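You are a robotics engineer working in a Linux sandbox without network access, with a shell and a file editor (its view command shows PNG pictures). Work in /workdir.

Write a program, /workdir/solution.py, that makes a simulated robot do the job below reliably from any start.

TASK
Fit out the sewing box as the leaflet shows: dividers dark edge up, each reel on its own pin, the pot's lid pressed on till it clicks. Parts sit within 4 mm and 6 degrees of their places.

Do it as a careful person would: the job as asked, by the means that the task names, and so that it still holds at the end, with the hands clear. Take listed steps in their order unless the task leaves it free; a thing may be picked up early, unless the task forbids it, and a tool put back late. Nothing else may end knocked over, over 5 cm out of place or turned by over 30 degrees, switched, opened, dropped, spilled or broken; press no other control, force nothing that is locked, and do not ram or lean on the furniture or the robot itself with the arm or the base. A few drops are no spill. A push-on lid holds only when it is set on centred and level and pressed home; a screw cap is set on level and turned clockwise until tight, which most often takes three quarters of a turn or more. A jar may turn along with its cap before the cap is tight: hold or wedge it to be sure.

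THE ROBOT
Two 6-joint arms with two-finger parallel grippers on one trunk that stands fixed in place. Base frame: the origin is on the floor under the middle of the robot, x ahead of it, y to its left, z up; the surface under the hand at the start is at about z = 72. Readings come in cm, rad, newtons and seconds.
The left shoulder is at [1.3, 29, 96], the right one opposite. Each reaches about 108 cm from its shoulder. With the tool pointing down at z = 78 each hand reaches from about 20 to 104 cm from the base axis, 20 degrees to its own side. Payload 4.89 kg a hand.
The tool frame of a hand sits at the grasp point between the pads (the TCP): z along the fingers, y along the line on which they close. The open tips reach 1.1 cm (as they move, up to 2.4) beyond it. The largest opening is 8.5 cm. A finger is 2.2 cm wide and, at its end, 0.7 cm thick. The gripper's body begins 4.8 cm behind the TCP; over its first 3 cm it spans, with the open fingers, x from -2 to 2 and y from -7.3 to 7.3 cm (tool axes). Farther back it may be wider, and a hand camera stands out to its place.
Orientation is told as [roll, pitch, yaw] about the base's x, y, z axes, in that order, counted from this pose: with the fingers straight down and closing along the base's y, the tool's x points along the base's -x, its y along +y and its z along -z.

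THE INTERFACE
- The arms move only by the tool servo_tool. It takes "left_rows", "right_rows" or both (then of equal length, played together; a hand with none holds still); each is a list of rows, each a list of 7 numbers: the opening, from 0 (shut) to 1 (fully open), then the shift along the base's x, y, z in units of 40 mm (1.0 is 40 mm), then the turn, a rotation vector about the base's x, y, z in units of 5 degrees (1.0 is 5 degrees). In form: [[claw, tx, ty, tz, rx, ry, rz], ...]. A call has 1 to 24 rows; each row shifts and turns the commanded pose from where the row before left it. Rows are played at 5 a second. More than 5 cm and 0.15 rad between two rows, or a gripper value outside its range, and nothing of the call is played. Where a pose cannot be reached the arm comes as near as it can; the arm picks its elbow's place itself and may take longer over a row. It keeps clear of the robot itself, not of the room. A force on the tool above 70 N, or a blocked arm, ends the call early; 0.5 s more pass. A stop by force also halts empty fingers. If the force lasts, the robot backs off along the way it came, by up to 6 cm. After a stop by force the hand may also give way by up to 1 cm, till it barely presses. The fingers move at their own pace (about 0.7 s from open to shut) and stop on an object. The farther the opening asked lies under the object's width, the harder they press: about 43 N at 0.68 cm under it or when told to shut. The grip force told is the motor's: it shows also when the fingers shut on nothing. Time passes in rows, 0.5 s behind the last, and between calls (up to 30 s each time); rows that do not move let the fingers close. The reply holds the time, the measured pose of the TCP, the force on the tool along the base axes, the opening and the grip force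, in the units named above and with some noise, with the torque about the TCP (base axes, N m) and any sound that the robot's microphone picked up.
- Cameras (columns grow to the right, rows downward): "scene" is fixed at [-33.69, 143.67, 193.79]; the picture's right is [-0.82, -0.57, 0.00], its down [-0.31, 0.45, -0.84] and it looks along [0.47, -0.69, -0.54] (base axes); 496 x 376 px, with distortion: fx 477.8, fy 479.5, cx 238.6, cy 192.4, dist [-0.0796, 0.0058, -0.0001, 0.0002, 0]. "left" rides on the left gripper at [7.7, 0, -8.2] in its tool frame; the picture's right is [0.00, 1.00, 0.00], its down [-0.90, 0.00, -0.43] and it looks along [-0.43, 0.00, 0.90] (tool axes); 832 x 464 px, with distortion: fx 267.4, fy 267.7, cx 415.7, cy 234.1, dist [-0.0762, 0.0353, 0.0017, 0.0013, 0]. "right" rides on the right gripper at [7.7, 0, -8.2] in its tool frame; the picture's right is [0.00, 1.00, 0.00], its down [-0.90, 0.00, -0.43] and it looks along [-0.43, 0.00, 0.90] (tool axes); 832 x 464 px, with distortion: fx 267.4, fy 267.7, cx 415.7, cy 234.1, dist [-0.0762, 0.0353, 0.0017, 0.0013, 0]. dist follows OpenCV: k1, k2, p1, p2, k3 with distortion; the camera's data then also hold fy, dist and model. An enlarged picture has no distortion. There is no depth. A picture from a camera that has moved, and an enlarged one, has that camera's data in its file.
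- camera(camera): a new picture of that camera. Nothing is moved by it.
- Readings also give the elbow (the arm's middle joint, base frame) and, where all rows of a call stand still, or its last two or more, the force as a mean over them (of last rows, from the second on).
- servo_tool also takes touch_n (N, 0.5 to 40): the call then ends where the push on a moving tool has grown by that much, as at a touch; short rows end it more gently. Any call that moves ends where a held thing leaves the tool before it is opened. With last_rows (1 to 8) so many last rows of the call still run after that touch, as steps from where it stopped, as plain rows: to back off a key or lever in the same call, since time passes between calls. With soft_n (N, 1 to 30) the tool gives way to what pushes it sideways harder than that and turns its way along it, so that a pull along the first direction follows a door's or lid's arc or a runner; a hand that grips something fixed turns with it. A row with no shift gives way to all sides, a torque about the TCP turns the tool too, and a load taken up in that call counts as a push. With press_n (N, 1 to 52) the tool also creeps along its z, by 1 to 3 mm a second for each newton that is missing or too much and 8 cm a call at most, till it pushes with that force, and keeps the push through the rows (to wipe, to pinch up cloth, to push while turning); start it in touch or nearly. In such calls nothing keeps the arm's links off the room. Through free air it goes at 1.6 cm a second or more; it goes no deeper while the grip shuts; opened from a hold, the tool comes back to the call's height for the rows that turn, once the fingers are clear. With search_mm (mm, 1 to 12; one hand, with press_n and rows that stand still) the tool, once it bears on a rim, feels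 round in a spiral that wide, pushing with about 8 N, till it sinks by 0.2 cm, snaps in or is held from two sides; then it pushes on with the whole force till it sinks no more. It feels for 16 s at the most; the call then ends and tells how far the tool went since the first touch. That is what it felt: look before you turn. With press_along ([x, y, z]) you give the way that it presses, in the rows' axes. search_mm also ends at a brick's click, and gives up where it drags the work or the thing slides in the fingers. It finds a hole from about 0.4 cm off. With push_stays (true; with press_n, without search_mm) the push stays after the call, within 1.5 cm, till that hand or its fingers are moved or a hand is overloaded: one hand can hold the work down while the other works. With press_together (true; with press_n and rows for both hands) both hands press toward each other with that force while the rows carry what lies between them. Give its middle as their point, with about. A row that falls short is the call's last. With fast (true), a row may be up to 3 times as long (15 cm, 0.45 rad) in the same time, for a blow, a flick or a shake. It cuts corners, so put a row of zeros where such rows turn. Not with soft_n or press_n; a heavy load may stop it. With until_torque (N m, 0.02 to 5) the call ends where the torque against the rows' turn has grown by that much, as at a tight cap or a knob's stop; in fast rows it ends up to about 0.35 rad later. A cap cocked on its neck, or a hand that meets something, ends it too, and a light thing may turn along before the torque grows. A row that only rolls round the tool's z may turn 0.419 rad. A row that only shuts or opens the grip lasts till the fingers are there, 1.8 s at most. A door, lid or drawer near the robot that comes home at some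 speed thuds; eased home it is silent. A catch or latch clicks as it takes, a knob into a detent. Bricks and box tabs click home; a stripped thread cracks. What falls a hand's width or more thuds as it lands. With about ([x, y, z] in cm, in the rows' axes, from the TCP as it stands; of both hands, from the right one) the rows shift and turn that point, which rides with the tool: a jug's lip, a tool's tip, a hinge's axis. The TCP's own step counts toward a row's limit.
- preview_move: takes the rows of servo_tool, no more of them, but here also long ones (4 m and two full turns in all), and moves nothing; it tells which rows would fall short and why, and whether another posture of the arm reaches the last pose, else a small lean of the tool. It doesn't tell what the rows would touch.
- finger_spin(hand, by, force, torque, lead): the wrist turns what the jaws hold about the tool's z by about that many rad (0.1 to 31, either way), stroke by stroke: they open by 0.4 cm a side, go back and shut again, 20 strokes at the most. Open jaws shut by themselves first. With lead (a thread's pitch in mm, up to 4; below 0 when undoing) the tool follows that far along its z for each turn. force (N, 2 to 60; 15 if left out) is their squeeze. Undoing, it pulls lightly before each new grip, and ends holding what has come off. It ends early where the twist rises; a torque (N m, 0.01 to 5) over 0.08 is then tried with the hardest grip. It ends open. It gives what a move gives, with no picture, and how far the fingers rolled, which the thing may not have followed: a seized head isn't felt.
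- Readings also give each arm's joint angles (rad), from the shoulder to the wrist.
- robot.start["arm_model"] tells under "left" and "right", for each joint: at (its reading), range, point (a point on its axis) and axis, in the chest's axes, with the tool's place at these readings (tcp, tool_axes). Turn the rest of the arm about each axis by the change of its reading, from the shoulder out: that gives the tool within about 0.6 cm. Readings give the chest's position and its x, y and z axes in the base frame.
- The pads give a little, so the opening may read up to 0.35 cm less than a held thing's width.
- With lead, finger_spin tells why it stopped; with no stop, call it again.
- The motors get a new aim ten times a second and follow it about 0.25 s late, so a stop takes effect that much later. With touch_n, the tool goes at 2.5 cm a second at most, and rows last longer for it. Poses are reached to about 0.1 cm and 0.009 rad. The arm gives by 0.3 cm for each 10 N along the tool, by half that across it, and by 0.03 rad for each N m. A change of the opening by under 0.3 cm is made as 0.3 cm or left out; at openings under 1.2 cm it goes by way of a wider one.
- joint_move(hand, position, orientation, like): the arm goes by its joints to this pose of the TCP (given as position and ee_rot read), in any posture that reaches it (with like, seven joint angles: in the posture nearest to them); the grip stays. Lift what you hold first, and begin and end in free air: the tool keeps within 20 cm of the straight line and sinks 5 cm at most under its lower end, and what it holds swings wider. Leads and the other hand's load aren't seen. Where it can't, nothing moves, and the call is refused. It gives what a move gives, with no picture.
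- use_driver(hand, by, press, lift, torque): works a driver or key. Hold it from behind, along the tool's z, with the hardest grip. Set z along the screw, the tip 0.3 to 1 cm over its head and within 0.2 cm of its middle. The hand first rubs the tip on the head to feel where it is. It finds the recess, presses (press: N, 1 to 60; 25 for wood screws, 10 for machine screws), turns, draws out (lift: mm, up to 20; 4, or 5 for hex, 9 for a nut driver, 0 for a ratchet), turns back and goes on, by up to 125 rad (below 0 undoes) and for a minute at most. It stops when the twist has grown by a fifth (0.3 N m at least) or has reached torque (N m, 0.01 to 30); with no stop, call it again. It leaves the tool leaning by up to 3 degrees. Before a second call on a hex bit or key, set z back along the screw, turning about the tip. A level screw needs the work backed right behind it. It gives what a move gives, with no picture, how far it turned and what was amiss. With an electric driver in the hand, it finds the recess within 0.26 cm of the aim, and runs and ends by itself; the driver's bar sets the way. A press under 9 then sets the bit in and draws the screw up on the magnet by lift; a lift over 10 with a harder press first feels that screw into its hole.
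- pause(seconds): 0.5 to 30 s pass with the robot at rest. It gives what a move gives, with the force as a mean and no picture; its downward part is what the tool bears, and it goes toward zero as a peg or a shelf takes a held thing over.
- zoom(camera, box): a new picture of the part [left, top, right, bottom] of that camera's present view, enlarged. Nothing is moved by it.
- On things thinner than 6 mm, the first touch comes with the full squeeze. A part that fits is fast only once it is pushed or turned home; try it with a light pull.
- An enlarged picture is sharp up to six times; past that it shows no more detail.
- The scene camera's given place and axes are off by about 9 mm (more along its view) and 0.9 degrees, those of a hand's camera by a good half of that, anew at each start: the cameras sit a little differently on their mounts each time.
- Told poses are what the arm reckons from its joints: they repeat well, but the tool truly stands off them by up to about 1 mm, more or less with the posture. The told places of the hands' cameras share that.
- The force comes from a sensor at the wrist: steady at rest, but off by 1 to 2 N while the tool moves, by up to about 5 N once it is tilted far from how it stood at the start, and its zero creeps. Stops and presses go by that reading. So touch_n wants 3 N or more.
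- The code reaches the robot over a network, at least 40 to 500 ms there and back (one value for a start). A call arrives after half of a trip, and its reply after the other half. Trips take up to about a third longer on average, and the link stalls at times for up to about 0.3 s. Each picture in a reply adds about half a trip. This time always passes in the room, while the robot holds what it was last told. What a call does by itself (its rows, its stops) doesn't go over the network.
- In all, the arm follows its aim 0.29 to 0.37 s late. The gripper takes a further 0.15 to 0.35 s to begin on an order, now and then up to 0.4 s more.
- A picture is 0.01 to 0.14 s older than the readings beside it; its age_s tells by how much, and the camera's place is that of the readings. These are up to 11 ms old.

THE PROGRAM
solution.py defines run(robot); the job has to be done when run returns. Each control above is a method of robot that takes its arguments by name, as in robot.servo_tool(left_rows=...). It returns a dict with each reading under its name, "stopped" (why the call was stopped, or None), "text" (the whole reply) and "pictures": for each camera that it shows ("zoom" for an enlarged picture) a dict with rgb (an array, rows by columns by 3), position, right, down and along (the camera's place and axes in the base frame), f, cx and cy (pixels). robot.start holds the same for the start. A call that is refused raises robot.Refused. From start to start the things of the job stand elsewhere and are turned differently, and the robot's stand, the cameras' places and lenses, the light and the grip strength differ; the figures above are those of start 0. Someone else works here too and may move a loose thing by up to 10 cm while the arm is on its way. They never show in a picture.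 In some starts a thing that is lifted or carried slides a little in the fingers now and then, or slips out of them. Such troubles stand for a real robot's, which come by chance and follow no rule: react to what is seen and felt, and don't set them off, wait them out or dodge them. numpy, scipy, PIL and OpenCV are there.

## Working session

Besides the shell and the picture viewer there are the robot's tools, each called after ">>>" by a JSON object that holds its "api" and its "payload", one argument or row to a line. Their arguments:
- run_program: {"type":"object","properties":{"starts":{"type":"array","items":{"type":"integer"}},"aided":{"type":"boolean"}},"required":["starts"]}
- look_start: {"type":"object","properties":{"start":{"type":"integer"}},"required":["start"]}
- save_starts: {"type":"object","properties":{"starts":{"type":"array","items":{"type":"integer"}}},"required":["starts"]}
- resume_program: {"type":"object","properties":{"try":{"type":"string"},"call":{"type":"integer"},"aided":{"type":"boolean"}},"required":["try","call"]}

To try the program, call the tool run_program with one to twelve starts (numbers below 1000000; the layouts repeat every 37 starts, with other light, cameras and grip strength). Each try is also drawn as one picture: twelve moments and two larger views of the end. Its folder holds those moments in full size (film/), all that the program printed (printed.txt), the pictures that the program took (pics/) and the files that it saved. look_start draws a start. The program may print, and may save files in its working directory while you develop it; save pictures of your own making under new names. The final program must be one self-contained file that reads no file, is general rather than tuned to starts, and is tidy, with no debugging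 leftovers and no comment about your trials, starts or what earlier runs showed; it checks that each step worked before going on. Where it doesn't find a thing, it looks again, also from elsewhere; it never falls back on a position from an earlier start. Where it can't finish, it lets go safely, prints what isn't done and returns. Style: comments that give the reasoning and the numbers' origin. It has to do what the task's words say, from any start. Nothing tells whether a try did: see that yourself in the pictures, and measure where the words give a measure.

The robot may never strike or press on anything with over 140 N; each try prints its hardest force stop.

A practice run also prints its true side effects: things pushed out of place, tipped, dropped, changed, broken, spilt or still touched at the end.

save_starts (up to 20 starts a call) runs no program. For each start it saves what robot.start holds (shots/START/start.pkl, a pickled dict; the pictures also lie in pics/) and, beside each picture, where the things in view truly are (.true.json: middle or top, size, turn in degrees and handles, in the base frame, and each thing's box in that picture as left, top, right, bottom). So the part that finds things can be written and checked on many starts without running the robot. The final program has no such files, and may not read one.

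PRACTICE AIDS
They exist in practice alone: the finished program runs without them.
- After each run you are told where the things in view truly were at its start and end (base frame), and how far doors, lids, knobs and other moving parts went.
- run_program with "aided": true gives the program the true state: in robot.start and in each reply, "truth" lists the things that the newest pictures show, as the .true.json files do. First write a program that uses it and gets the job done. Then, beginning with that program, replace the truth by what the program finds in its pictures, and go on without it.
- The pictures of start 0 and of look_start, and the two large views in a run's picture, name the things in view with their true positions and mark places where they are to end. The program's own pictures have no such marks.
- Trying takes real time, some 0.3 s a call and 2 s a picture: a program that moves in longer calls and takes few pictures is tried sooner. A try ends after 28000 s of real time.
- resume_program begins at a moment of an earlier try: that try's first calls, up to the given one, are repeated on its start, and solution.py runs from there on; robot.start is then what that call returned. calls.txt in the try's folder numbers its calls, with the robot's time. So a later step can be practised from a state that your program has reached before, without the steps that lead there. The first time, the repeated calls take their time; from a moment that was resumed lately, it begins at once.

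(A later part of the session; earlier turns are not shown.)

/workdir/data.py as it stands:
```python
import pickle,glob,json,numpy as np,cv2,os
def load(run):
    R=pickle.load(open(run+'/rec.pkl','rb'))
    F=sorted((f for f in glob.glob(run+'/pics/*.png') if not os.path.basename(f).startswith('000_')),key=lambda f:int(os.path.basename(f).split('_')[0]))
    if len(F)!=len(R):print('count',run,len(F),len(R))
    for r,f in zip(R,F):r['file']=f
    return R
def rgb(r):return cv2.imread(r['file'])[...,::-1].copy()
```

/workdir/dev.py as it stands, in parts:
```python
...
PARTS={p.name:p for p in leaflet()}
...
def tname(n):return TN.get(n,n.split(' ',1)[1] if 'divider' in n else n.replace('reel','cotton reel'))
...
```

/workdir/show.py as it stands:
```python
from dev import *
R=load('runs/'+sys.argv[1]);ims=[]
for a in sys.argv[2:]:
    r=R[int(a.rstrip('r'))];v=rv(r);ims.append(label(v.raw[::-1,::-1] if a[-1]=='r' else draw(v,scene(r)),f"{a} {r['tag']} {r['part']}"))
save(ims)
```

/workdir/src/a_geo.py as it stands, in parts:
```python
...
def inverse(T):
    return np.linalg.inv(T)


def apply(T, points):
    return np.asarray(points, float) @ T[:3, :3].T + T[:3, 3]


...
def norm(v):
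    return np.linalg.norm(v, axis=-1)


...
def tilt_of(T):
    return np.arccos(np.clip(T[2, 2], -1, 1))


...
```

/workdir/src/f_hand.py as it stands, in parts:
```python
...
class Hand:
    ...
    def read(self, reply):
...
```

>>> {"api": "run_program", "payload": {
  "starts": [4,21,15],
  "aided": true
}}

```text
start 4: the program ran to its end; ended at 703 s after 383 calls; force stops 0; side effects: none; picture: runs/018_start4/film.png
truly, at the start (base frame, cm): sewing box middle [50.6, -44.2, 74.7], turned -135.0 degrees; long divider middle [69.4, -26.2, 73.9], turned -136.0 degrees; short divider middle [66.3, -23.0, 73.9], turned -136.0 degrees; long divider middle [75.5, -32.5, 73.9], turned -136.0 degrees; short divider middle [72.4, -29.3, 73.9], turned -136.0 degrees; red cotton reel middle [35.7, -71.8, 74.7], turned -135.0 degrees; orange cotton reel middle [39.5, -58.8, 74.7], turned -135.0 degrees; yellow cotton reel middle [31.6, -75.9, 74.7], turned -135.0 degrees; green cotton reel middle [44.1, -63.4, 74.7], turned -135.0 degrees; blue cotton reel middle [35.4, -62.9, 74.7], turned -135.0 degrees; purple cotton reel middle [40.0, -67.5, 74.7], turned -135.0 degrees; pincushion block middle [33.3, -55.2, 75.3], turned -135.0 degrees; button pot middle [26.9, -61.6, 74.6], turned -135.0 degrees; brass thimble middle [22.0, -66.3, 73.6], turned -135.0 degrees; button pot lid middle [28.7, -69.3, 73.1], turned -135.0 degrees; notions tray middle [32.9, -64.7, 72.8], turned -135.0 degrees
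truly, at the end (base frame, cm): sewing box middle [51.8, -42.7, 74.7], turned -136.0 degrees; long divider middle [49.9, -40.8, 74.4], turned -135.0 degrees; short divider middle [66.3, -23.0, 73.9], turned -136.0 degrees; long divider middle [53.7, -44.6, 74.4], turned -136.0 degrees; short divider middle [54.3, -40.2, 74.4], turned -46.0 degrees; red cotton reel middle [35.7, -71.8, 74.7], turned -135.0 degrees; orange cotton reel middle [39.5, -58.8, 74.7], turned -135.0 degrees; green cotton reel middle [44.1, -63.4, 74.7], turned -135.0 degrees; blue cotton reel middle [35.4, -62.9, 74.7], turned -135.0 degrees; purple cotton reel middle [40.0, -67.5, 74.7], turned -135.0 degrees; pincushion block middle [33.3, -55.2, 75.3], turned -135.0 degrees; button pot middle [26.9, -61.6, 74.6], turned -135.0 degrees; brass thimble middle [22.0, -66.3, 73.6], turned -135.0 degrees; divider tray middle [70.9, -27.8, 72.8], turned -136.0 degrees; sewing box leaflet middle [70.5, -64.8, 85.3], turned -136.0 degrees; notions tray middle [32.9, -64.7, 72.8], turned -135.0 degrees
back long divider 
front long divider  o+0.00:2.2 n+0.00:-0.1 o+0.08:1.2 n+0.08:2.3 o-0.08:-0.0 n-0.08:-0.0 o+0.14:1.8 n+0.14:0.0 o-0.14:0.0 n-0.14:-0.0
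left short divider  n+0.08:-0.0 n-0.08:0.0 n+0.00:0.0
Not fitted: right short divider, red reel, orange reel, yellow reel, green reel, blue reel, purple reel, pincushion, button pot, thimble, lid

start 21: the program ran to its end; ended at 647 s after 381 calls; force stops 0; side effects: none; picture: runs/018_start21/film.png
truly, at the start (base frame, cm): sewing box middle [55.3, -47.8, 74.7], turned -137.0 degrees; long divider middle [73.0, -28.5, 73.9], turned -135.0 degrees; short divider middle [69.9, -25.4, 73.9], turned -135.0 degrees; long divider middle [79.3, -34.7, 73.9], turned -135.0 degrees; short divider middle [76.2, -31.6, 73.9], turned -135.0 degrees; red cotton reel middle [39.2, -75.3, 74.7], turned -135.0 degrees; orange cotton reel middle [43.0, -62.4, 74.7], turned -135.0 degrees; yellow cotton reel middle [35.1, -79.4, 74.7], turned -135.0 degrees; green cotton reel middle [47.6, -67.0, 74.7], turned -135.0 degrees; blue cotton reel middle [38.9, -66.5, 74.7], turned -135.0 degrees; purple cotton reel middle [43.5, -71.1, 74.7], turned -135.0 degrees; pincushion block middle [36.8, -58.8, 75.3], turned -135.0 degrees; button pot middle [30.5, -65.1, 74.6], turned -135.0 degrees; brass thimble middle [25.5, -69.8, 73.6], turned -135.0 degrees; button pot lid middle [32.2, -72.8, 73.1], turned -135.0 degrees; notions tray middle [36.4, -68.2, 72.8], turned -135.0 degrees
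truly, at the end (base frame, cm): sewing box middle [55.7, -46.6, 74.7], turned -136.0 degrees; long divider middle [53.9, -44.7, 74.4], turned -136.0 degrees; short divider middle [69.9, -25.4, 73.9], turned -135.0 degrees; long divider middle [57.6, -48.6, 74.4], turned -136.0 degrees; short divider middle [58.2, -44.2, 74.4], turned -46.0 degrees; red cotton reel middle [39.2, -75.3, 74.7], turned -135.0 degrees; orange cotton reel middle [43.0, -62.4, 74.7], turned -135.0 degrees; yellow cotton reel middle [35.1, -79.4, 74.7], turned -135.0 degrees; green cotton reel middle [47.6, -67.0, 74.7], turned -135.0 degrees; blue cotton reel middle [38.9, -66.5, 74.7], turned -135.0 degrees; purple cotton reel middle [43.5, -71.1, 74.7], turned -135.0 degrees; pincushion block middle [36.8, -58.8, 75.3], turned -135.0 degrees; button pot middle [30.5, -65.1, 74.6], turned -135.0 degrees; brass thimble middle [25.5, -69.8, 73.6], turned -135.0 degrees; divider tray middle [74.6, -30.1, 72.8], turned -135.0 degrees; sewing box leaflet middle [76.7, -68.8, 85.3], turned -137.0 degrees
back long divider 
front long divider  o+0.00:-0.0 n+0.00:-0.0 o+0.08:3.0 n+0.08:2.4 o-0.08:-0.0 n-0.08:-0.0 o+0.14:2.8 n+0.14:-0.0 o-0.14:-0.0 n-0.14:-0.0
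left short divider  n+0.08:0.0 n-0.08:-0.0 n+0.00:-0.0
Not fitted: right short divider, red reel, orange reel, yellow reel, green reel, blue reel, purple reel, pincushion, button pot, thimble, lid

start 15: the program ran to its end; ended at 841 s after 416 calls; force stops 0; side effects: none; picture: runs/018_start15/film.png
truly, at the start (base frame, cm): sewing box middle [44.5, 51.8, 74.7], turned -44.0 degrees; long divider middle [25.0, 69.5, 73.9], turned -45.0 degrees; short divider middle [21.8, 66.4, 73.9], turned -45.0 degrees; long divider middle [31.2, 75.7, 73.9], turned -45.0 degrees; short divider middle [28.1, 72.6, 73.9], turned -45.0 degrees; red cotton reel middle [71.8, 35.7, 74.7], turned -45.0 degrees; orange cotton reel middle [58.8, 39.5, 74.7], turned -45.0 degrees; yellow cotton reel middle [75.9, 31.6, 74.7], turned -45.0 degrees; green cotton reel middle [63.4, 44.1, 74.7], turned -45.0 degrees; blue cotton reel middle [62.9, 35.4, 74.7], turned -45.0 degrees; purple cotton reel middle [67.5, 40.0, 74.7], turned -45.0 degrees; pincushion block middle [55.2, 33.3, 75.3], turned -45.0 degrees; button pot middle [61.6, 26.9, 74.6], turned -45.0 degrees; brass thimble middle [66.3, 22.0, 73.6], turned -45.0 degrees; button pot lid middle [69.3, 28.7, 73.1], turned -45.0 degrees; divider tray middle [26.5, 71.1, 72.8], turned -45.0 degrees
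truly, at the end (base frame, cm): sewing box middle [43.2, 52.2, 74.7], turned -44.0 degrees; long divider middle [41.3, 50.2, 74.4], turned -44.0 degrees; short divider middle [40.6, 54.6, 74.4], turned -134.0 degrees; long divider middle [45.1, 54.1, 74.4], turned -44.0 degrees; short divider middle [28.1, 72.6, 73.9], turned -45.0 degrees; red cotton reel middle [71.8, 35.7, 74.7], turned -45.0 degrees; orange cotton reel middle [58.8, 39.5, 74.7], turned -45.0 degrees; yellow cotton reel middle [75.9, 31.6, 74.7], turned -45.0 degrees; green cotton reel middle [63.4, 44.1, 74.7], turned -45.0 degrees; blue cotton reel middle [62.9, 35.4, 74.7], turned -45.0 degrees; purple cotton reel middle [67.5, 40.0, 74.7], turned -45.0 degrees; pincushion block middle [55.2, 33.3, 75.3], turned -45.0 degrees; button pot middle [61.6, 26.9, 74.6], turned -45.0 degrees; brass thimble middle [66.3, 22.0, 73.6], turned -45.0 degrees; button pot lid middle [69.3, 28.7, 73.1], turned -45.0 degrees; divider tray middle [26.5, 71.1, 72.8], turned -45.0 degrees
back long divider 
front long divider: it did not come down on the rim
front long divider  o+0.00:0.0 n+0.00:-0.0 o+0.08:1.2 n+0.08:0.0 o-0.08:-0.0 n-0.08:-0.0 o+0.14:-0.1 n+0.14:1.7 o-0.14:0.1 n-0.14:0.1
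left short divider  n+0.08:-0.0 n-0.08:-0.0 n+0.00:0.0
Not fitted: right short divider, red reel, orange reel, yellow reel, green reel, blue reel, purple reel, pincushion, button pot, thimble, lid
```

```bash
cd /workdir && cat > dv.py <<'E'
import re,glob,sys
for run in sorted(glob.glob('/workdir/runs/%s*'%sys.argv[1])):
    L=open(run+'/log.txt').read().split('lower_divider')[1:]
    out=[]
    for b in L:
        b=re.split('line_up|check_seat',b)[0].split('settle')[-1]
        s=''
        for l in b.splitlines():
            if 'feel' in l:
                v=[float(x) for x in re.findall(r'\[([^\]]*)\]',l)[2].split()]
                s+=('%.1f,'%abs(v[2]) if 'True' in l else '.')
        out.append(s)
    print(run[-7:],*out)
E
python dv.py 018
```

```text
start15 .2.2,..0.0, .2.8,..0.0, ...0.0, .2.3,..0.0, .2.8,2.4,1.7, 3.1,...0.1, .2.7,..0.1, ...0.0, ..1.1,.0.0, .2.1,..0.0, ...0.0,
start21 .2.7,..0.0, .2.8,..0.0, .3.0,2.8,2.4, .2.8,..0.0, 3.0,3.0,...0.1, .2.5,2.3,..0.0, .2.5,..0.0, .2.8,2.5,..0.0, ..1.2,.0.0, .2.3,..0.0, ...0.0,
_start4 .2.8,..0.0, .2.8,2.4,..0.1, .2.9,2.4,2.4, 3.0,.2.6,2.4,..0.0, 3.0,.2.3,..0.0, .2.9,2.3,..0.0, .2.7,..0.0, .2.4,2.4,.1.2,.0.0, 2.9,.2.2,..0.0, ...0.0, ...0.0,
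```

```bash
cd /workdir && grep -B32 "did not come down" runs/018_start15/log.txt | grep -vE "look|track" | sed -E 's/ +/ /g; s/\[ /[/g; s/([[ -])0\./\1./g; s/^ [0-9]+ //' | cut -c1-150
```

```text
c59 fit_part front long divider
c59 take front long divider
c59 plan left [-1.55 . 3.53][180. . 180.]
c63 settle F[.1 .1 . ] M[-.03 .01 .02] op 1.77 z 9.95
c64 feel False {'force': 5, 'pace': .4} F[-.2 .1 .3] M[-.01 -.02 .03] op 1.77 z 4.01
c66 jaws (-.09999999999999998,) F[-.3 .1 .8] M[-.01 -.04 .02] op .47 z 3.93
c67 line_up front long divider
c69 feel False {'force': 5, 'pace': .4} F[. .4 .1] M[-.05 -.01 .04] op .47 [-1.71 .04 4.31][.3 -.2 .1]
c71 fit part .82 [-.01 -.04 . ][.1 . -.3]
c71 fit part .79 [-.01 . . ][. . -.2]
c71 fit part .95 [.03 . . ][. -. -.]
c71 fit box .93 [-. -. .][-. . -.]
c71 held [-1.24 .01 3.66][-179.7 -4.8 179.7] F[. .4 .1] M[-.05 -.01 .04] op .47 [-1.98 .06 4.19][.3 4.7 . ]
c73 feel False {'force': 5, 'pace': .4} F[.2 .4 .4] M[-.04 .02 .01] op .47 [-1.72 .01 4.26][-.1 .1 -. ]
c75 fit part .40 [.04 . . ][. . -.]
c75 fit part .82 [.01 -. -. ][. -. -.]
c75 fit part .90 [.02 .02 -. ][. -. .3]
c75 fit box .94 [. -. .][-. -. -.]
c75 held [-1.04 .01 3.64][-179.7 -4.7 179.7] F[.2 .4 .4] M[-.04 .02 .01] op .47 [-1.93 -.02 4.28][-.1 . -. ]
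c75 square_up front long divider
c76 feel False {'pace': .3} F[.2 .2 . ] M[-.02 -.01 .02] op .47 [.03 .95 3.31][-. . .]
c77 feel False {'force': 10, 'pace': .12} F[. .2 1. ] M[-.12 -.06 .01] op .47 [.03 .96 1.67][-. -.1 -.1]
c77 ! TROUBLE it did not come down on the rim
```

```bash
cd /workdir && cat > hd.py <<'E'
from dev import *
R=load('runs/'+sys.argv[1])
for i,r in enumerate(R[:-1]):
    if r['held'] is None or not int(sys.argv[2])<=r['call']<=int(sys.argv[3]) or R[i-1]['call']!=r['call']-1:continue
    k=PARTS[r['part']].kind;X=r['T']@r['held'];c=apply(X,k.shape.middle)
    t=min((t for t in r['truth'] if t['name']==tname(r['part'])),key=lambda t:norm(t['centre']-c))
    print(i,r['call'],'true middle in tool',apply(inverse(r['T']),t['centre']),'assumed',apply(r['held'],k.shape.middle),'true tilt',t['tilt'],'tool tilt %.1f'%(180-np.degrees(tilt_of(r['T']))))
E
python hd.py 018_start15 60 80; sed -n '/c77 .*TROUBLE/,/lower_div/p' runs/018_start15/log.txt | grep -E "fallen \(|picked|take|survey|recover|TROUBLE|held" | sed -E 's/ +/ /g' | cut -c1-150 | head
```

```text
19 71 true middle in tool [-1.54   0.002  2.087] assumed [-1.513 -0.003  2.134] true tilt 0 tool tilt 0.0
21 75 true middle in tool [-1.506  0.008  2.077] assumed [-1.353  0.008  2.264] true tilt 5 tool tilt 4.7
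 163 c77 ! TROUBLE it did not come down on the rim
 163 c77 recover front long divider
 188 c87 survey
 193 c90 look 22 survey
 197 c95 look 23 survey
 221 c111 fallen ('[-25.97 -0.88 0.48][ -0. -0.1 178.5]', 'tilt 0 true tilt 0 err [-0.06 -0.04 0. ]')
 221 c111 take front long divider
 245 c121 look 29 measure_held
 245 c122 look 30 measure_held
 245 c122 held [-1.58 -0.02 3.51][-180. -0.1 -180. ] F[-0.1 0.4 0.6] M[-0.05 0. 0.05] op 0.47 [-1.69 -0.03 4.32][0.1 0.1 0. ]
```

```bash
cd /workdir && python held.py runs/010_* runs/012_* runs/015_* runs/017_* runs/018_* 2>&1 | tail -40; python show.py 018_start15 19 21r
```

```text
    17 26 [0.98] [0.   0.04 0.   0.01] true [-0.04  0.02 -0.03  0.  ] re [0.01 0.45]
    17 33 [1.] [ 0.   -0.    0.    0.01] true [ 0.02  0.05 -0.02  0.  ] re [0.01 0.45]
    18 26 [1.] [-0.02  0.03  0.    0.01] true [-0.03 -0.01  0.03  0.  ] re [0.01 0.45]
    18 33 [1.] [-0.   -0.    0.    0.02] true [ 0.   -0.04 -0.    1.  ] re [0.01 0.45]
    19 26 [0.99] [0.01 0.01 0.   0.01] true [-0.05 -0.12 -0.05  0.  ] re [0.   0.45]
    19 33 [0.91] [-0.   -0.02  0.    0.  ] true [-0.03 -0.15 -0.    0.  ] re [-0.    0.45]
    20 26 [0.96] [ 0.02 -0.04 -0.    0.  ] true [0.01 0.03 0.04 0.  ] re [0.01 0.45]
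    20 33 [0.99] [-0.01 -0.09  0.    0.01] true [-0.02 -0.1   0.08  0.  ] re [0.01 0.45]
    21 30 [1.] [-0.03  0.08  0.    0.02] true [-0.1   0.14  0.01  0.  ] re [0.07 0.45]
    21 37 [1.] [0.01 0.03 0.   0.01] true [-0.08  0.09 -0.01  0.  ] re [0.07 0.45]
    22 26 [0.96] [0.01 0.06 0.   0.01] true [ 0.02 -0.03 -0.1   0.  ] re [0.   0.45]
    22 33 [1.] [ 0.    0.06 -0.    0.  ] true [ 0.03 -0.09 -0.04  1.  ] re [0.   0.45]
    23 26 [0.99] [ 0.02  0.09 -0.    0.01] true [-0.04 -0.05  0.01  0.  ] re [0.04 0.45]
    23 33 [0.99] [-0.    0.04  0.    0.01] true [-0.05 -0.02  0.04  0.  ] re [0.04 0.45]
    1 26 [1.] [ 0.01  0.04 -0.    0.01] true [0.05 0.02 0.04 0.  ] re [0.04 0.45]
    1 33 [0.99] [ 0.01 -0.02  0.    0.01] true [-0.01 -0.03 -0.03  0.  ] re [0.04 0.45]
    15 26 [0.97] [0.   0.   0.   0.02] true [ 0.01 -0.01  0.01  0.  ] re [0.03 0.45]
    15 33 [0.98] [-0.    0.07 -0.    0.01] true [0.   0.04 0.03 1.  ] re [0.03 0.45]
    6 26 [0.84] [0.01 0.04 0.   0.01] true [0.05 0.08 0.03 1.  ] re [0.03 0.45]
    6 33 [1.] [-0.02  0.01  0.    0.01] true [-0.01  0.04  0.03  0.  ] re [0.03 0.45]
    0 76 [0.88] [ 0.  0. -0.  0.] true [ 0.05  0.02 -0.05  1.  ] re [0.02 0.45]
    15 77 [1.] [-0.03 -0.    0.    0.01] true [-0.02 -0.01  0.09  1.  ] re [0.03 0.45]
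    21 68 [0.97] [ 0.01 -0.03  0.    0.02] true [-0.1   0.09  0.05  0.  ] re [0.07 0.45]
    4 68 [1.] [0.01 0.02 0.   0.02] true [-0.07  0.08  0.    1.  ] re [0.08 0.45]
reel 108 mean [ 0.88 -0.02  0.02  0.08 -0.06] sd [0.02 0.02 0.04 0.02 0.04]
    12 62 [0.9] [-0.05  0.22  0.12 -0.06] true [-0.02  0.22 -0.01  0.  ] re [0. 0.]
    22 75 [0.89] [-0.03 -0.01  0.21 -0.08] true [0.02 0.03 0.13 0.  ] re [0. 0.]
    23 75 [0.86] [-0.03 -0.03  0.2  -0.09] true [ 0.01 -0.06  0.09  0.  ] re [0. 0.]
block 18 mean [ 0.94 -0.02  0.02 -0.05  0.03] sd [0.03 0.01 0.03 0.02 0.04]
    2 72 [0.91] [ 0.01  0.02 -0.57 -0.09] true [-0.1   0.01 -0.53  1.  ] re [0. 0.]
    16 81 [0.94] [ 0.02  0.08 -0.79 -0.05] true [-0.    0.1  -0.76  1.  ] re [-0.  0.]
pot 17 mean [ 0.76 -0.03  0.03  0.12  0.  ] sd [0.02 0.03 0.04 0.04 0.02]
    12 82 [0.73] [-0.03  0.19  0.14 -0.01] true [-0.09  0.23  0.01  0.  ] re [-0.02 -0.02]
thimble 17 mean [ 0.92 -0.01  0.04  0.    0.02] sd [0.02 0.03 0.05 0.04 0.01]
lid 24 mean [ 0.95 -0.    0.03  0.   -0.02] sd [0.03 0.04 0.05 0.04 0.02]
    5 94 [0.99] [-0.04  0.14 -0.26  0.04] true [-0.02 -0.02 -0.25  0.  ] re [0. 0.]
    5 112 [0.83] [-0.09  0.17 -0.18 -0.03] true [ 0.12 -0.04 -0.44  4.  ] re [0. 0.]
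    5 128 [0.98] [-0.04  0.12 -0.31  0.03] true [ 0.05 -0.05 -0.27  0.  ] re [-0.  0.]
    5 142 [0.99] [ 0.06  0.09 -0.27  0.  ] true [ 0.1  -0.08 -0.23  1.  ] re [0. 0.]
    14 92 [0.9] [-0.07  0.05  0.43 -0.01] true [-0.07  0.07  0.33  0.  ] re [0. 0.]
```

View /workdir/pics/a.png

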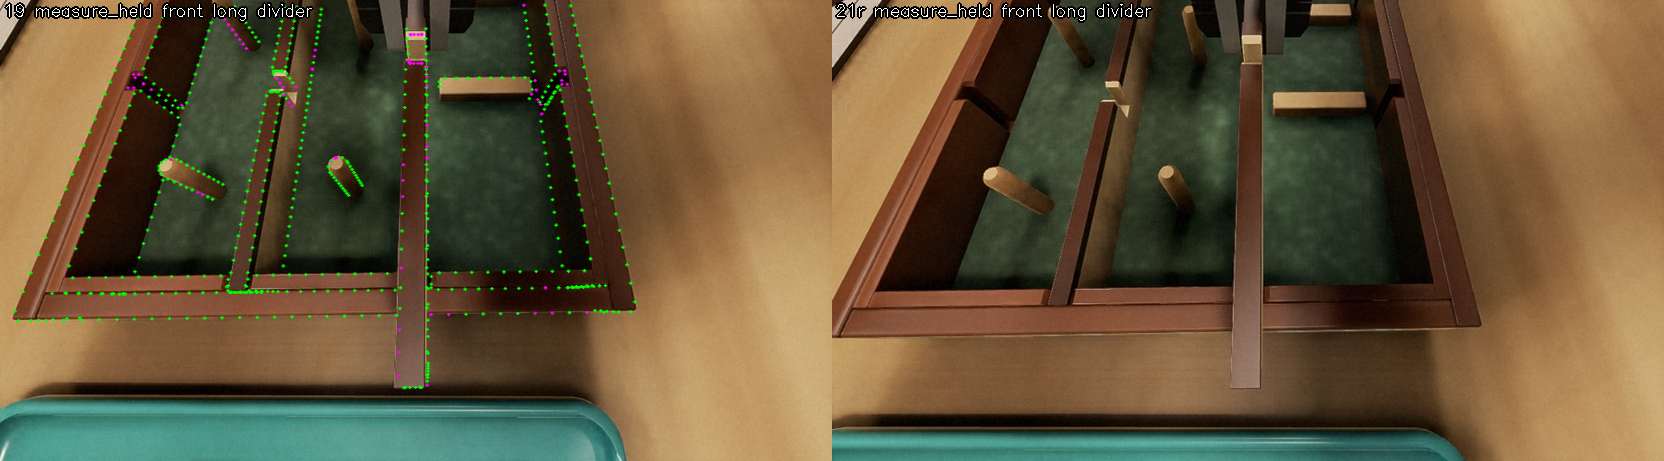

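```bash
cd /workdir && wc -l src/*.py && cat src/a_geo.py src/b_shapes.py src/c_models.py
```

```text
    76 src/a_geo.py
   163 src/b_shapes.py
   141 src/c_models.py
   165 src/d_view.py
   223 src/e_find.py
   151 src/f_hand.py
   772 src/g_job.py
    93 src/proto.py
    73 src/proto_hand.py
    31 src/study.py
    79 src/z_shim.py
  1967 total
import copy
import itertools
from contextlib import suppress
from dataclasses import dataclass, field, replace
from functools import cache, cached_property

import cv2
import numpy as np
from scipy.optimize import least_squares
from scipy.spatial import ConvexHull
from scipy.spatial.transform import Rotation

UP = np.array([0.0, 0.0, 1.0])
rad = np.radians


def pose(shift=(0, 0, 0), turn=(0, 0, 0)):
    """A 4x4 pose from a shift and a rotation vector."""
    T = np.eye(4)
    T[:3, :3] = cv2.Rodrigues(np.asarray(turn, float))[0]
    T[:3, 3] = shift
    return T


def inverse(T):
    return np.linalg.inv(T)


def apply(T, points):
    return np.asarray(points, float) @ T[:3, :3].T + T[:3, 3]


def shifted(T, shift):
    return pose(shift) @ T


def turned(T, about, turn):
    return pose(about, turn) @ pose(-about) @ T


def at_height(T, z):
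    return shifted(T, UP * (z - T[2, 3]))


def turn_between(A, B):
    """The rotation vector, in base axes, that turns pose A into pose B."""
    return Rotation.from_matrix(B[:3, :3] @ A[:3, :3].T).as_rotvec()


def yaw_of(T):
    return np.arctan2(T[1, 0], T[0, 0])


def wrap(angle, period=2 * np.pi):
    return (angle + period / 2) % period - period / 2


def norm(v):
    return np.linalg.norm(v, axis=-1)


def unit(v):
    return v / norm(v)[..., None]


def tilt_of(T):
    return np.arccos(np.clip(T[2, 2], -1, 1))


def tool_pose(point, heading, lean=0.0):
    """Fingers down, the camera facing `heading`, the tips swung that way by `lean`."""
    return pose(point, UP * heading) @ pose(turn=(0, np.pi - lean, 0))


def heading_of(T):
    return np.arctan2(-T[0, 1], T[1, 1])


# --------------------------------------------------------------------------- shapes

class Solid:
    """A convex piece of a thing: its bounding planes and samples along its edges.

    A row of `edges` is: point (3), tangent (3), the normals of the two faces that meet
    there (3 + 3; zero on the flank of a round piece), the rounding radius, a weight and
    whether the edge shows as a crease too, and not only in outline.
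    """

    def __init__(self, planes, edges, corners, clear=False, bevel=0.0):
        self.planes = np.array(planes, float)
        self.edges = np.array(edges, float).reshape(-1, 15)
        self.corners = np.array(corners, float)
        self.clear = clear
        self.graze = 0.03 + 0.3 * bevel  # a sight line may cut this deep into the sharp-edged hull

    def depth(self, points):
        """How far points lie inside; negative outside."""
        return (self.planes[:, 3] - points @ self.planes[:, :3].T).min(axis=-1)

    def hides(self, eye, points):
        """Whether the sight line to each point passes through."""
        room = self.planes[:, 3] - self.graze - self.planes[:, :3] @ eye
        rate = (points - eye) @ self.planes[:, :3].T + 1e-12
        t = room / rate
        return np.where(rate < 0, t, 0).max(axis=1, initial=0) < np.where(rate > 0, t, 1).min(axis=1, initial=1)


def along(low, high, step=0.35):
    """Evenly spread samples that keep off the two ends."""
    n = max(2, int(round(abs(high - low) / step)))
    return low + (np.arange(n) + 0.5) / n * (high - low)


def block(xs, ys, zs, weight=1.0, bevel=0.0, creases=False, step=0.35, foot=1.0):
    """A cuboid. `foot` weighs its lower edges, which shadows blur."""
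    limits = np.sort([xs, ys, zs], axis=1).astype(float)
    axes = np.eye(3)
    faces = [(k, sign * axes[k], limits[k, end]) for k in range(3) for end, sign in enumerate((-1, 1))]
    edges = []
    for (i, n1, a), (j, n2, b) in itertools.combinations(faces, 2):
        w = weight * (foot if n2[2] < 0 else 1)
        if i != j and w:
            k = 3 - i - j
            corner = a * axes[i] + b * axes[j] - bevel * (n1 + n2)
            edges += [[*(corner + s * axes[k]), *np.cross(n1, n2), *n1, *n2, bevel, w, creases]
                      for s in along(*limits[k], step)]
    return Solid([[*n, n[k] * a] for k, n, a in faces], edges, list(itertools.product(*limits)), bevel=bevel)


def round_piece(radii, zs, at=(0, 0), weight=1.0, rims=(1, 1), creases=False, clear=False):
    """A cylinder, or with two radii a cone's stump, along z. `rims` weighs its two circles."""
    radii = np.broadcast_to(radii, 2).astype(float)
    ends = np.array([[*at, z] for z in zs], float)
    slope = (radii[0] - radii[1]) / (zs[1] - zs[0])
    spokes = [np.array([np.cos(a), np.sin(a), 0]) for a in along(0, 2 * np.pi, min(0.6, 0.3 / radii.max()))]
    sides = [(s + slope * UP) / np.hypot(1, slope) for s in spokes]
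    inscribed = np.cos(np.pi / len(spokes))
    planes = [[*n, n @ (ends[0] + radii[0] * inscribed * s)] for s, n in zip(spokes, sides)]
    planes += [[0, 0, -1, -zs[0]], [0, 0, 1, zs[1]]]
    edges = [[*(end + r * s), *np.cross(UP, s), *n, *cap, 0, w, creases]
             for end, r, cap, w in zip(ends, radii, (-UP, UP), rims) if w for s, n in zip(spokes, sides)]
    edges += [[*at, z, *(way * UP), *np.zeros(6), np.interp(z, zs, radii), weight, 0]
              for z in along(*zs) for way in (-1, 1) if weight]
    return Solid(planes, edges, [end + r * s for end, r in zip(ends, radii) for s in spokes], clear)


def lump(points):
    """The hull of some points: it hides and obstructs, but has no sharp edges."""
    return Solid(ConvexHull(points).equations * [1, 1, 1, -1], [], points)


def marking(points, tangents, facing, weight):
    """Edges drawn on a face; they fill no space."""
    edges = [[*p, *t, *facing, *facing, 0, weight, True] for p, t in zip(points, tangents)]
    return Solid([[0, 0, 0, -1e3]], edges, points, clear=True)


def circle(radius, z, step=0.3):
    angles = along(0, 2 * np.pi, min(0.6, step / radius))
    return np.c_[radius * np.cos(angles), radius * np.sin(angles), np.full(len(angles), z)]


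def line(start, end, count):
    return np.linspace(start, end, count)


def loop(points, weight=1.0, facing=UP):
    tangents = np.roll(points, -1, axis=0) - np.roll(points, 1, axis=0)
    return marking(points, tangents / norm(tangents)[:, None], facing, weight)


class Shape:
    """A rigid thing made of solids, with its origin in the middle of its foot."""

    def __init__(self, *solids):
        self.solids, self.load = solids, []
        self.corners = np.vstack([s.corners for s in solids])
        self.middle = (self.corners.min(axis=0) + self.corners.max(axis=0)) / 2
        self.radius = norm(self.corners - self.middle).max()
        self.edges = np.vstack([s.edges for s in solids])
        # Where a face runs on flush into the next solid, no edge is seen.
        n1, n2 = self.edges[:, 6:9], self.edges[:, 9:12]
        sharp = self.edges[:, :3] + self.edges[:, 12:13] * (n1 + n2)
        self.flush = [(self.depth(sharp + 0.1 * b - 0.03 * a) > 0) & (self.depth(sharp + 0.1 * b + 0.03 * a) < 0)
                      for a, b in ((n1, n2), (n2, n1))]

    def holding(self, load):
        """The same shape with things riding in it, which hide some of its edges."""
        loaded = copy.copy(self)
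        loaded.load = load
        return loaded

    @cached_property
    def filling(self):
        """Points spread through the inside."""
        ranges = [along(low, high, 0.7) for low, high in zip(self.corners.min(axis=0), self.corners.max(axis=0))]
        points = np.array(list(itertools.product(*ranges)))
        return points[self.depth(points) > 0.1]

    def depth(self, points):
        return np.max([s.depth(points) for s in self.solids], axis=0)

    def hides(self, T, eye, points):
        back = inverse(T)
        eye, points = apply(back, eye), apply(back, points)
        rays = (points - eye) / norm(points - eye)[:, None]
        near = np.flatnonzero(norm(np.cross(rays, self.middle - eye)) < self.radius)
        hidden = np.zeros(len(points), bool)
        for solid in self.solids:
            if len(near) and not solid.clear:
                hidden[near] |= solid.hides(eye, points[near])
        for shape, X in self.load:
            hidden |= shape.hides(X, eye, points)
        return hidden

    def outline(self, T, eye):
        """Points, tangents, weights and numbers of the edge samples that face the eye."""
        e = self.edges
        ray = apply(inverse(T), eye) - e[:, :3]
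        n1, n2, radius = e[:, 6:9], e[:, 9:12], e[:, 12]
        front1, front2 = (ray * n1).sum(axis=1) > 0, (ray * n2).sum(axis=1) > 0
        flank = ~n1.any(axis=1)
        seen = flank | (front1 != front2) | (front1 & (e[:, 14] > 0))
        seen &= ~(front1 & self.flush[0] | front2 & self.flush[1])
        # On a rounded edge the outline lies where the sight line grazes it.
        side = np.cross(ray, e[:, 3:6])
        distance = norm(side)[:, None] + 1e-9
        seen &= distance[:, 0] - radius > 0.1 * norm(ray)  # an edge seen end-on has no direction
        sine = np.minimum(radius[:, None] / distance, 1)
        toward = np.cross(e[:, 3:6], side)
        side *= np.where((side * (n1 + n2)).sum(axis=1) < 0, -1, 1)[:, None]
        points = e[:, :3] + sine * (np.sqrt(1 - sine ** 2) * side + sine * toward)
        return apply(T, points[seen]), e[seen, 3:6] @ T[:3, :3].T, e[seen, 13], np.flatnonzero(seen)


def overlap(shape, T, others):
    """The greatest share of a shape that would lie inside another thing."""
    points = apply(T, shape.filling)
    return max(((other.depth(apply(inverse(X), points)) > 0).mean() for other, X in others), default=0)


# --------------------------------------------------------------------------- the kit
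# Sizes are in cm, as measured on the parts. The box's axes: x to the right, y to the back.

TABLE = 72.0  # nominal; each hand measures it anew on the box
TRAY_FLOOR = 0.5
FLOOR, RIM, PIN_TOP, PEG_TOP = 1.0, 3.8, 4.4, 5.4
PITCH_X, PITCH_Y = 7.0, 5.4  # from one compartment to the next
TELLING = 3.0  # the weight of a divider's ends, which tell a long one from a short one


@dataclass(eq=False)
class Kind:
    """What a sort of thing looks like and how it is held."""
    shape: Shape
    paint: list  # (colour, points on the surface, the share of them that should show it)
    period: float = 0.0  # the turn about z after which it is the same again; 0 if it is round
    width: float = 0.0  # between the pads
    clear: float = 0.0  # the fingertips stay this far over its foot, to clear what stands round its place
    grip_x: float = 0.0  # where along its length it is held
    entry: float = RIM  # the height over the table at which its foot first meets its place
    aside: float = 0.0  # it is measured this far along x from its place, where the view is better
    seated: float = 0.6  # stopped less than this far over its seat, it is past all that could catch it
    reversible: bool = False  # it is the same upside down
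    toppled: "Kind" = None  # what it looks like when it lies, and the light falls on its side
    inverted: "Kind" = None  # the same, upside down

    def look_at(self, T):
        return (self.inverted if T[2, 2] < -0.85 else self.toppled if T[2, 2] < 0.75 else None) or self

    @property
    def height(self):
        return self.shape.corners[:, 2].max()


def box_kind():
    solids = [block((-11.2, 11.2), (-8.8, 8.8), (0, FLOOR), weight=0)]
    for s in (-1, 1):
        # Walls, a rail for the pot, and the lining that is cut by the dividers' grooves.
        solids += [block((-11.3, 11.3), (s * 8.2, s * 8.9), (0, RIM), 0.4, 0.1, step=0.5, foot=0),
                   block((s * 10.6, s * 11.3), (-8.2, 8.2), (0, RIM), 0.4, 0.1, step=0.5, foot=0),
                   block((s * 2.28, s * 3.08), (-7.38, -3.4), (FLOOR, 1.85), 0.5, 0.1, step=0.5, foot=0)]
        solids += [block(xs, (s * 7.8, s * 8.2), (FLOOR, RIM), 0.6, creases=True, step=0.5)
                   for xs in ((-10.6, -3.79), (-3.21, 3.21), (3.79, 10.6))]
        solids += [block((s * 10.2, s * 10.6), ys, (FLOOR, RIM), 0.6, creases=True, step=0.5)
                   for ys in ((-7.8, -2.99), (-2.41, 2.41), (2.99, 7.8))]
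    posts = [(x, y, 0.32, PIN_TOP) for x in (-1, 0, 1) for y in (0, 1)] + [(1, -1, 0.6, PEG_TOP)]
    for x, y, radius, top in posts:
        at = (x * PITCH_X, y * PITCH_Y)
        solids += [round_piece(radius, (FLOOR, top - 0.25), at, rims=(0, 1)),
                   round_piece((radius, radius - 0.1), (top - 0.25, top), at, weight=0, rims=(0, 1))]
    corners = np.array([(-10.7, -8.3, RIM), (10.7, -8.3, RIM), (10.7, 8.3, RIM), (-10.7, 8.3, RIM)])
    rim = np.vstack([line(a, b, 8) for a, b in zip(corners, np.roll(corners, 1, axis=0))])
    felt = np.array([(x * PITCH_X + dx, y * PITCH_Y + dy, FLOOR) for x, y, _, _ in posts for dx in (-1.9, 1.9) for dy in (-1, 1)])
    return Kind(Shape(*solids), [("dark wood", rim, 0.6), ("felt", felt, 0.4)], 2 * np.pi)


def divider_kind(half, notch, notches_up):
    def spans(cut):
        """The stretches of wood in its upper and in its lower half."""
        cut_up, whole = [(-half, -notch - cut), (cut - notch, notch - cut), (notch + cut, half)], [(-half, half)]
        return (cut_up, whole) if notches_up else (whole, cut_up)

    ys, top, pale = (-0.25, 0.25), RIM - FLOOR, 2.45
    upper, lower = spans(0.29)
    solids = [block(xs, ys, zs, 0.5, creases=True) for row, zs in ((upper, (top / 2, top)), (lower, (0, top / 2))) for xs in row]
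    for y, facing in zip(ys, ((0, -1, 0), (0, 1, 0))):
        border = [(x, y, pale) for xs in upper for x in along(*xs)]
        solids += [marking(border, [(1, 0, 0)] * len(border), facing, 1)]
        solids += [marking(line((x, y, 0.3), (x, y, 2.2), 6), [UP] * 6, facing, TELLING) for x in (-half, half)]
    faces = [np.vstack([line((s * 0.5, y, z), (s * (half - 0.5), y, z), 8) for y in ys for z in (0.5, 2)]) for s in (-1, 1)]
    toppled = Kind(Shape(*solids), [("pale wood", points, 0.75) for points in faces], np.pi)
    inverted = replace(toppled, paint=[("pale wood", line((-half, 0, 0), (half, 0, 0), 20), 0.6)])

    upper, lower = spans(0.44 if notches_up else 0.29)  # a notch flares at its mouth
    solids = [block(xs, ys, (top / 2, top), creases=True, foot=0) for xs in upper]
    solids += [block(xs, ys, (0, top / 2), 0.3) for xs in lower]
    # Only the few cross edges fix it lengthwise, so they are sampled densely.
    solids += [marking(line((x, -0.15, top), (x, 0.15, top), 4), [(0, 1, 0)] * 4, UP, TELLING if abs(x) == half else 1)
               for x in np.ravel(upper)]
    paint = [("dark wood", line((s * 0.5, 0, top), (s * (half - 0.3), 0, top), 10), 0.4) for s in (-1, 1)]
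    # Held this far off its middle, one end lies right under the camera; it shows best against the pale table.
    return Kind(Shape(*solids), paint, np.pi, width=0.5, clear=1.1, grip_x=min(0, 9.0 - half), aside=-1.7, seated=0.25,
                toppled=toppled, inverted=inverted)


def reel_kind(colour):
    shape = Shape(round_piece(1.46, (4.05, 4.4), weight=0, rims=(0.5, 1), creases=True),
                  round_piece(1.42, (0.35, 4.05), weight=0.6, rims=(0, 0)),
                  round_piece(1.46, (0, 0.35), weight=0, rims=(0.6, 0.5), creases=True),
                  *(loop(circle(r, z), 1, facing) for r in (0.38, 1.3) for z, facing in ((4.42, UP), (-0.02, -UP))))
    labels, thread = np.vstack([circle(0.85, z, 0.7) for z in (-0.02, 4.42)]), np.vstack([circle(1.45, z, 0.8) for z in (1.2, 3.2)])
    toppled = Kind(shape, [("lit orange thread" if colour == "orange" else colour + " thread", thread, 0.6)])
    return Kind(shape, [(colour, labels, 0.9), (colour + " thread", thread, 0.5)], width=2.9, clear=2.4, entry=PIN_TOP, reversible=True, toppled=toppled)


def cushion_kind():
    def oval(scale, z, step):
        spokes = circle(1, 0, step)
        return np.sign(spokes) * abs(spokes) ** 0.65 * [2.1 * scale, 2.9 * scale, 0] + z * UP

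    dome = np.vstack([oval(scale, z, 0.4) for scale, z in ((1, 4.0), (0.93, 4.7), (0.7, 5.3), (0.3, 5.6))])
    shape = Shape(block((-2.3, 2.3), (-3.1, 3.1), (0, 4), bevel=0.15, foot=0.6), lump(dome), loop(oval(1, 4.02, 0.15), 0.5))
    toppled = Kind(Shape(block((-2.3, 2.3), (-3.1, 3.1), (0, 4), bevel=0.15, creases=True), lump(dome)), [("pink", oval(0.93, 4.7, 0.3), 0.5)], np.pi)
    return Kind(shape, [("pink", oval(0.6, 5.45, 0.5), 0.8)], np.pi, width=6.2, clear=2.95, toppled=toppled)


BOX = box_kind()
LONG = divider_kind(10.55, PITCH_X / 2, notches_up=True)
SHORT = divider_kind(8.15, PITCH_Y / 2, notches_up=False)
DIVIDERS = (LONG, SHORT)
CUSHION = cushion_kind()
BUTTONS = np.vstack([circle(r, 1.8, 0.5) for r in (0.7, 1.3)])
POT = Kind(Shape(round_piece(2.16, (0, 4.03), rims=(0.7, 1), clear=True), loop(circle(1.81, 4.2), 0.7)),
           [("blue button", BUTTONS, 0.04), ("red", BUTTONS, 0.08)], width=4.3, clear=2.95)
THIMBLE = Kind(Shape(round_piece((0.91, 0.84), (0, 1.72)),
                     round_piece((0.84, 0.66), (1.72, 2.2), weight=0, rims=(0, 1), creases=True)),
               [("brass", np.vstack([circle(0.4, 2.2), circle(0.78, 1.95), circle(0.88, 1.0)]), 0.4)], width=1.8, clear=0.5, entry=PEG_TOP)
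LID = Kind(Shape(round_piece((2.41, 2.45), (0, 0.95), weight=0, rims=(0.3, 0)),
                 round_piece((2.45, 2.38), (0.95, 1.1), weight=0, rims=(0, 1), creases=True)),
           [("red", np.vstack([circle(0.3, 1.1), circle(1.9, 1.1, 1)]), 0.9)], width=4.85, clear=0.2, entry=FLOOR + 4.2, aside=2.5, seated=0.25)


def tip_reach(opening):
    """How far the fingertips stand beyond the TCP: the fingers swing on an arc as they open."""
    return np.interp(opening, [0, 1.7, 2.9, 4.25, 5.1, 6.45, 8.52], [2.42, 2.44, 2.38, 2.23, 2.08, 1.8, 1.09])


@cache
def gripper_shape(opening, margin=0.0):
    """Pads, their holders, the linkage and the body, in the tool frame."""
    y, tip, m = opening / 2, tip_reach(opening), margin
    solids = [block((-3.2, 3.2), (-7.3, 7.3), (-7, -5.5), weight=0)]
    for s in (-1, 1):
        solids += [block((-1.1 - m, 1.1 + m), (s * (y - m / 3), s * (y + 0.7 + m)), (tip - 3.8, tip + m), weight=0),
                   block((-0.8 - m, 0.8 + m), (s * y, s * (y + 1.4 + m)), (tip - 3.8, tip - 0.2 + m), weight=0),
                   block((-1.4 - m, 1.4 + m), (s * (y - m / 3), s * (y + 2.1 + m)), (-6, tip - 3.3 + m), weight=0)]
        solids += [block((-2 - m, 2 + m), (s * min(y, 1.2 + k), s * (min(y + out, 7.3) + m)), (-6, tip - back + m), weight=0)
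                   for k, out, back in ((4, 3.8, 4.0), (3, 5.0, 5.0), (1.5, 7.3, 6.0))]
    return Shape(*solids)
```

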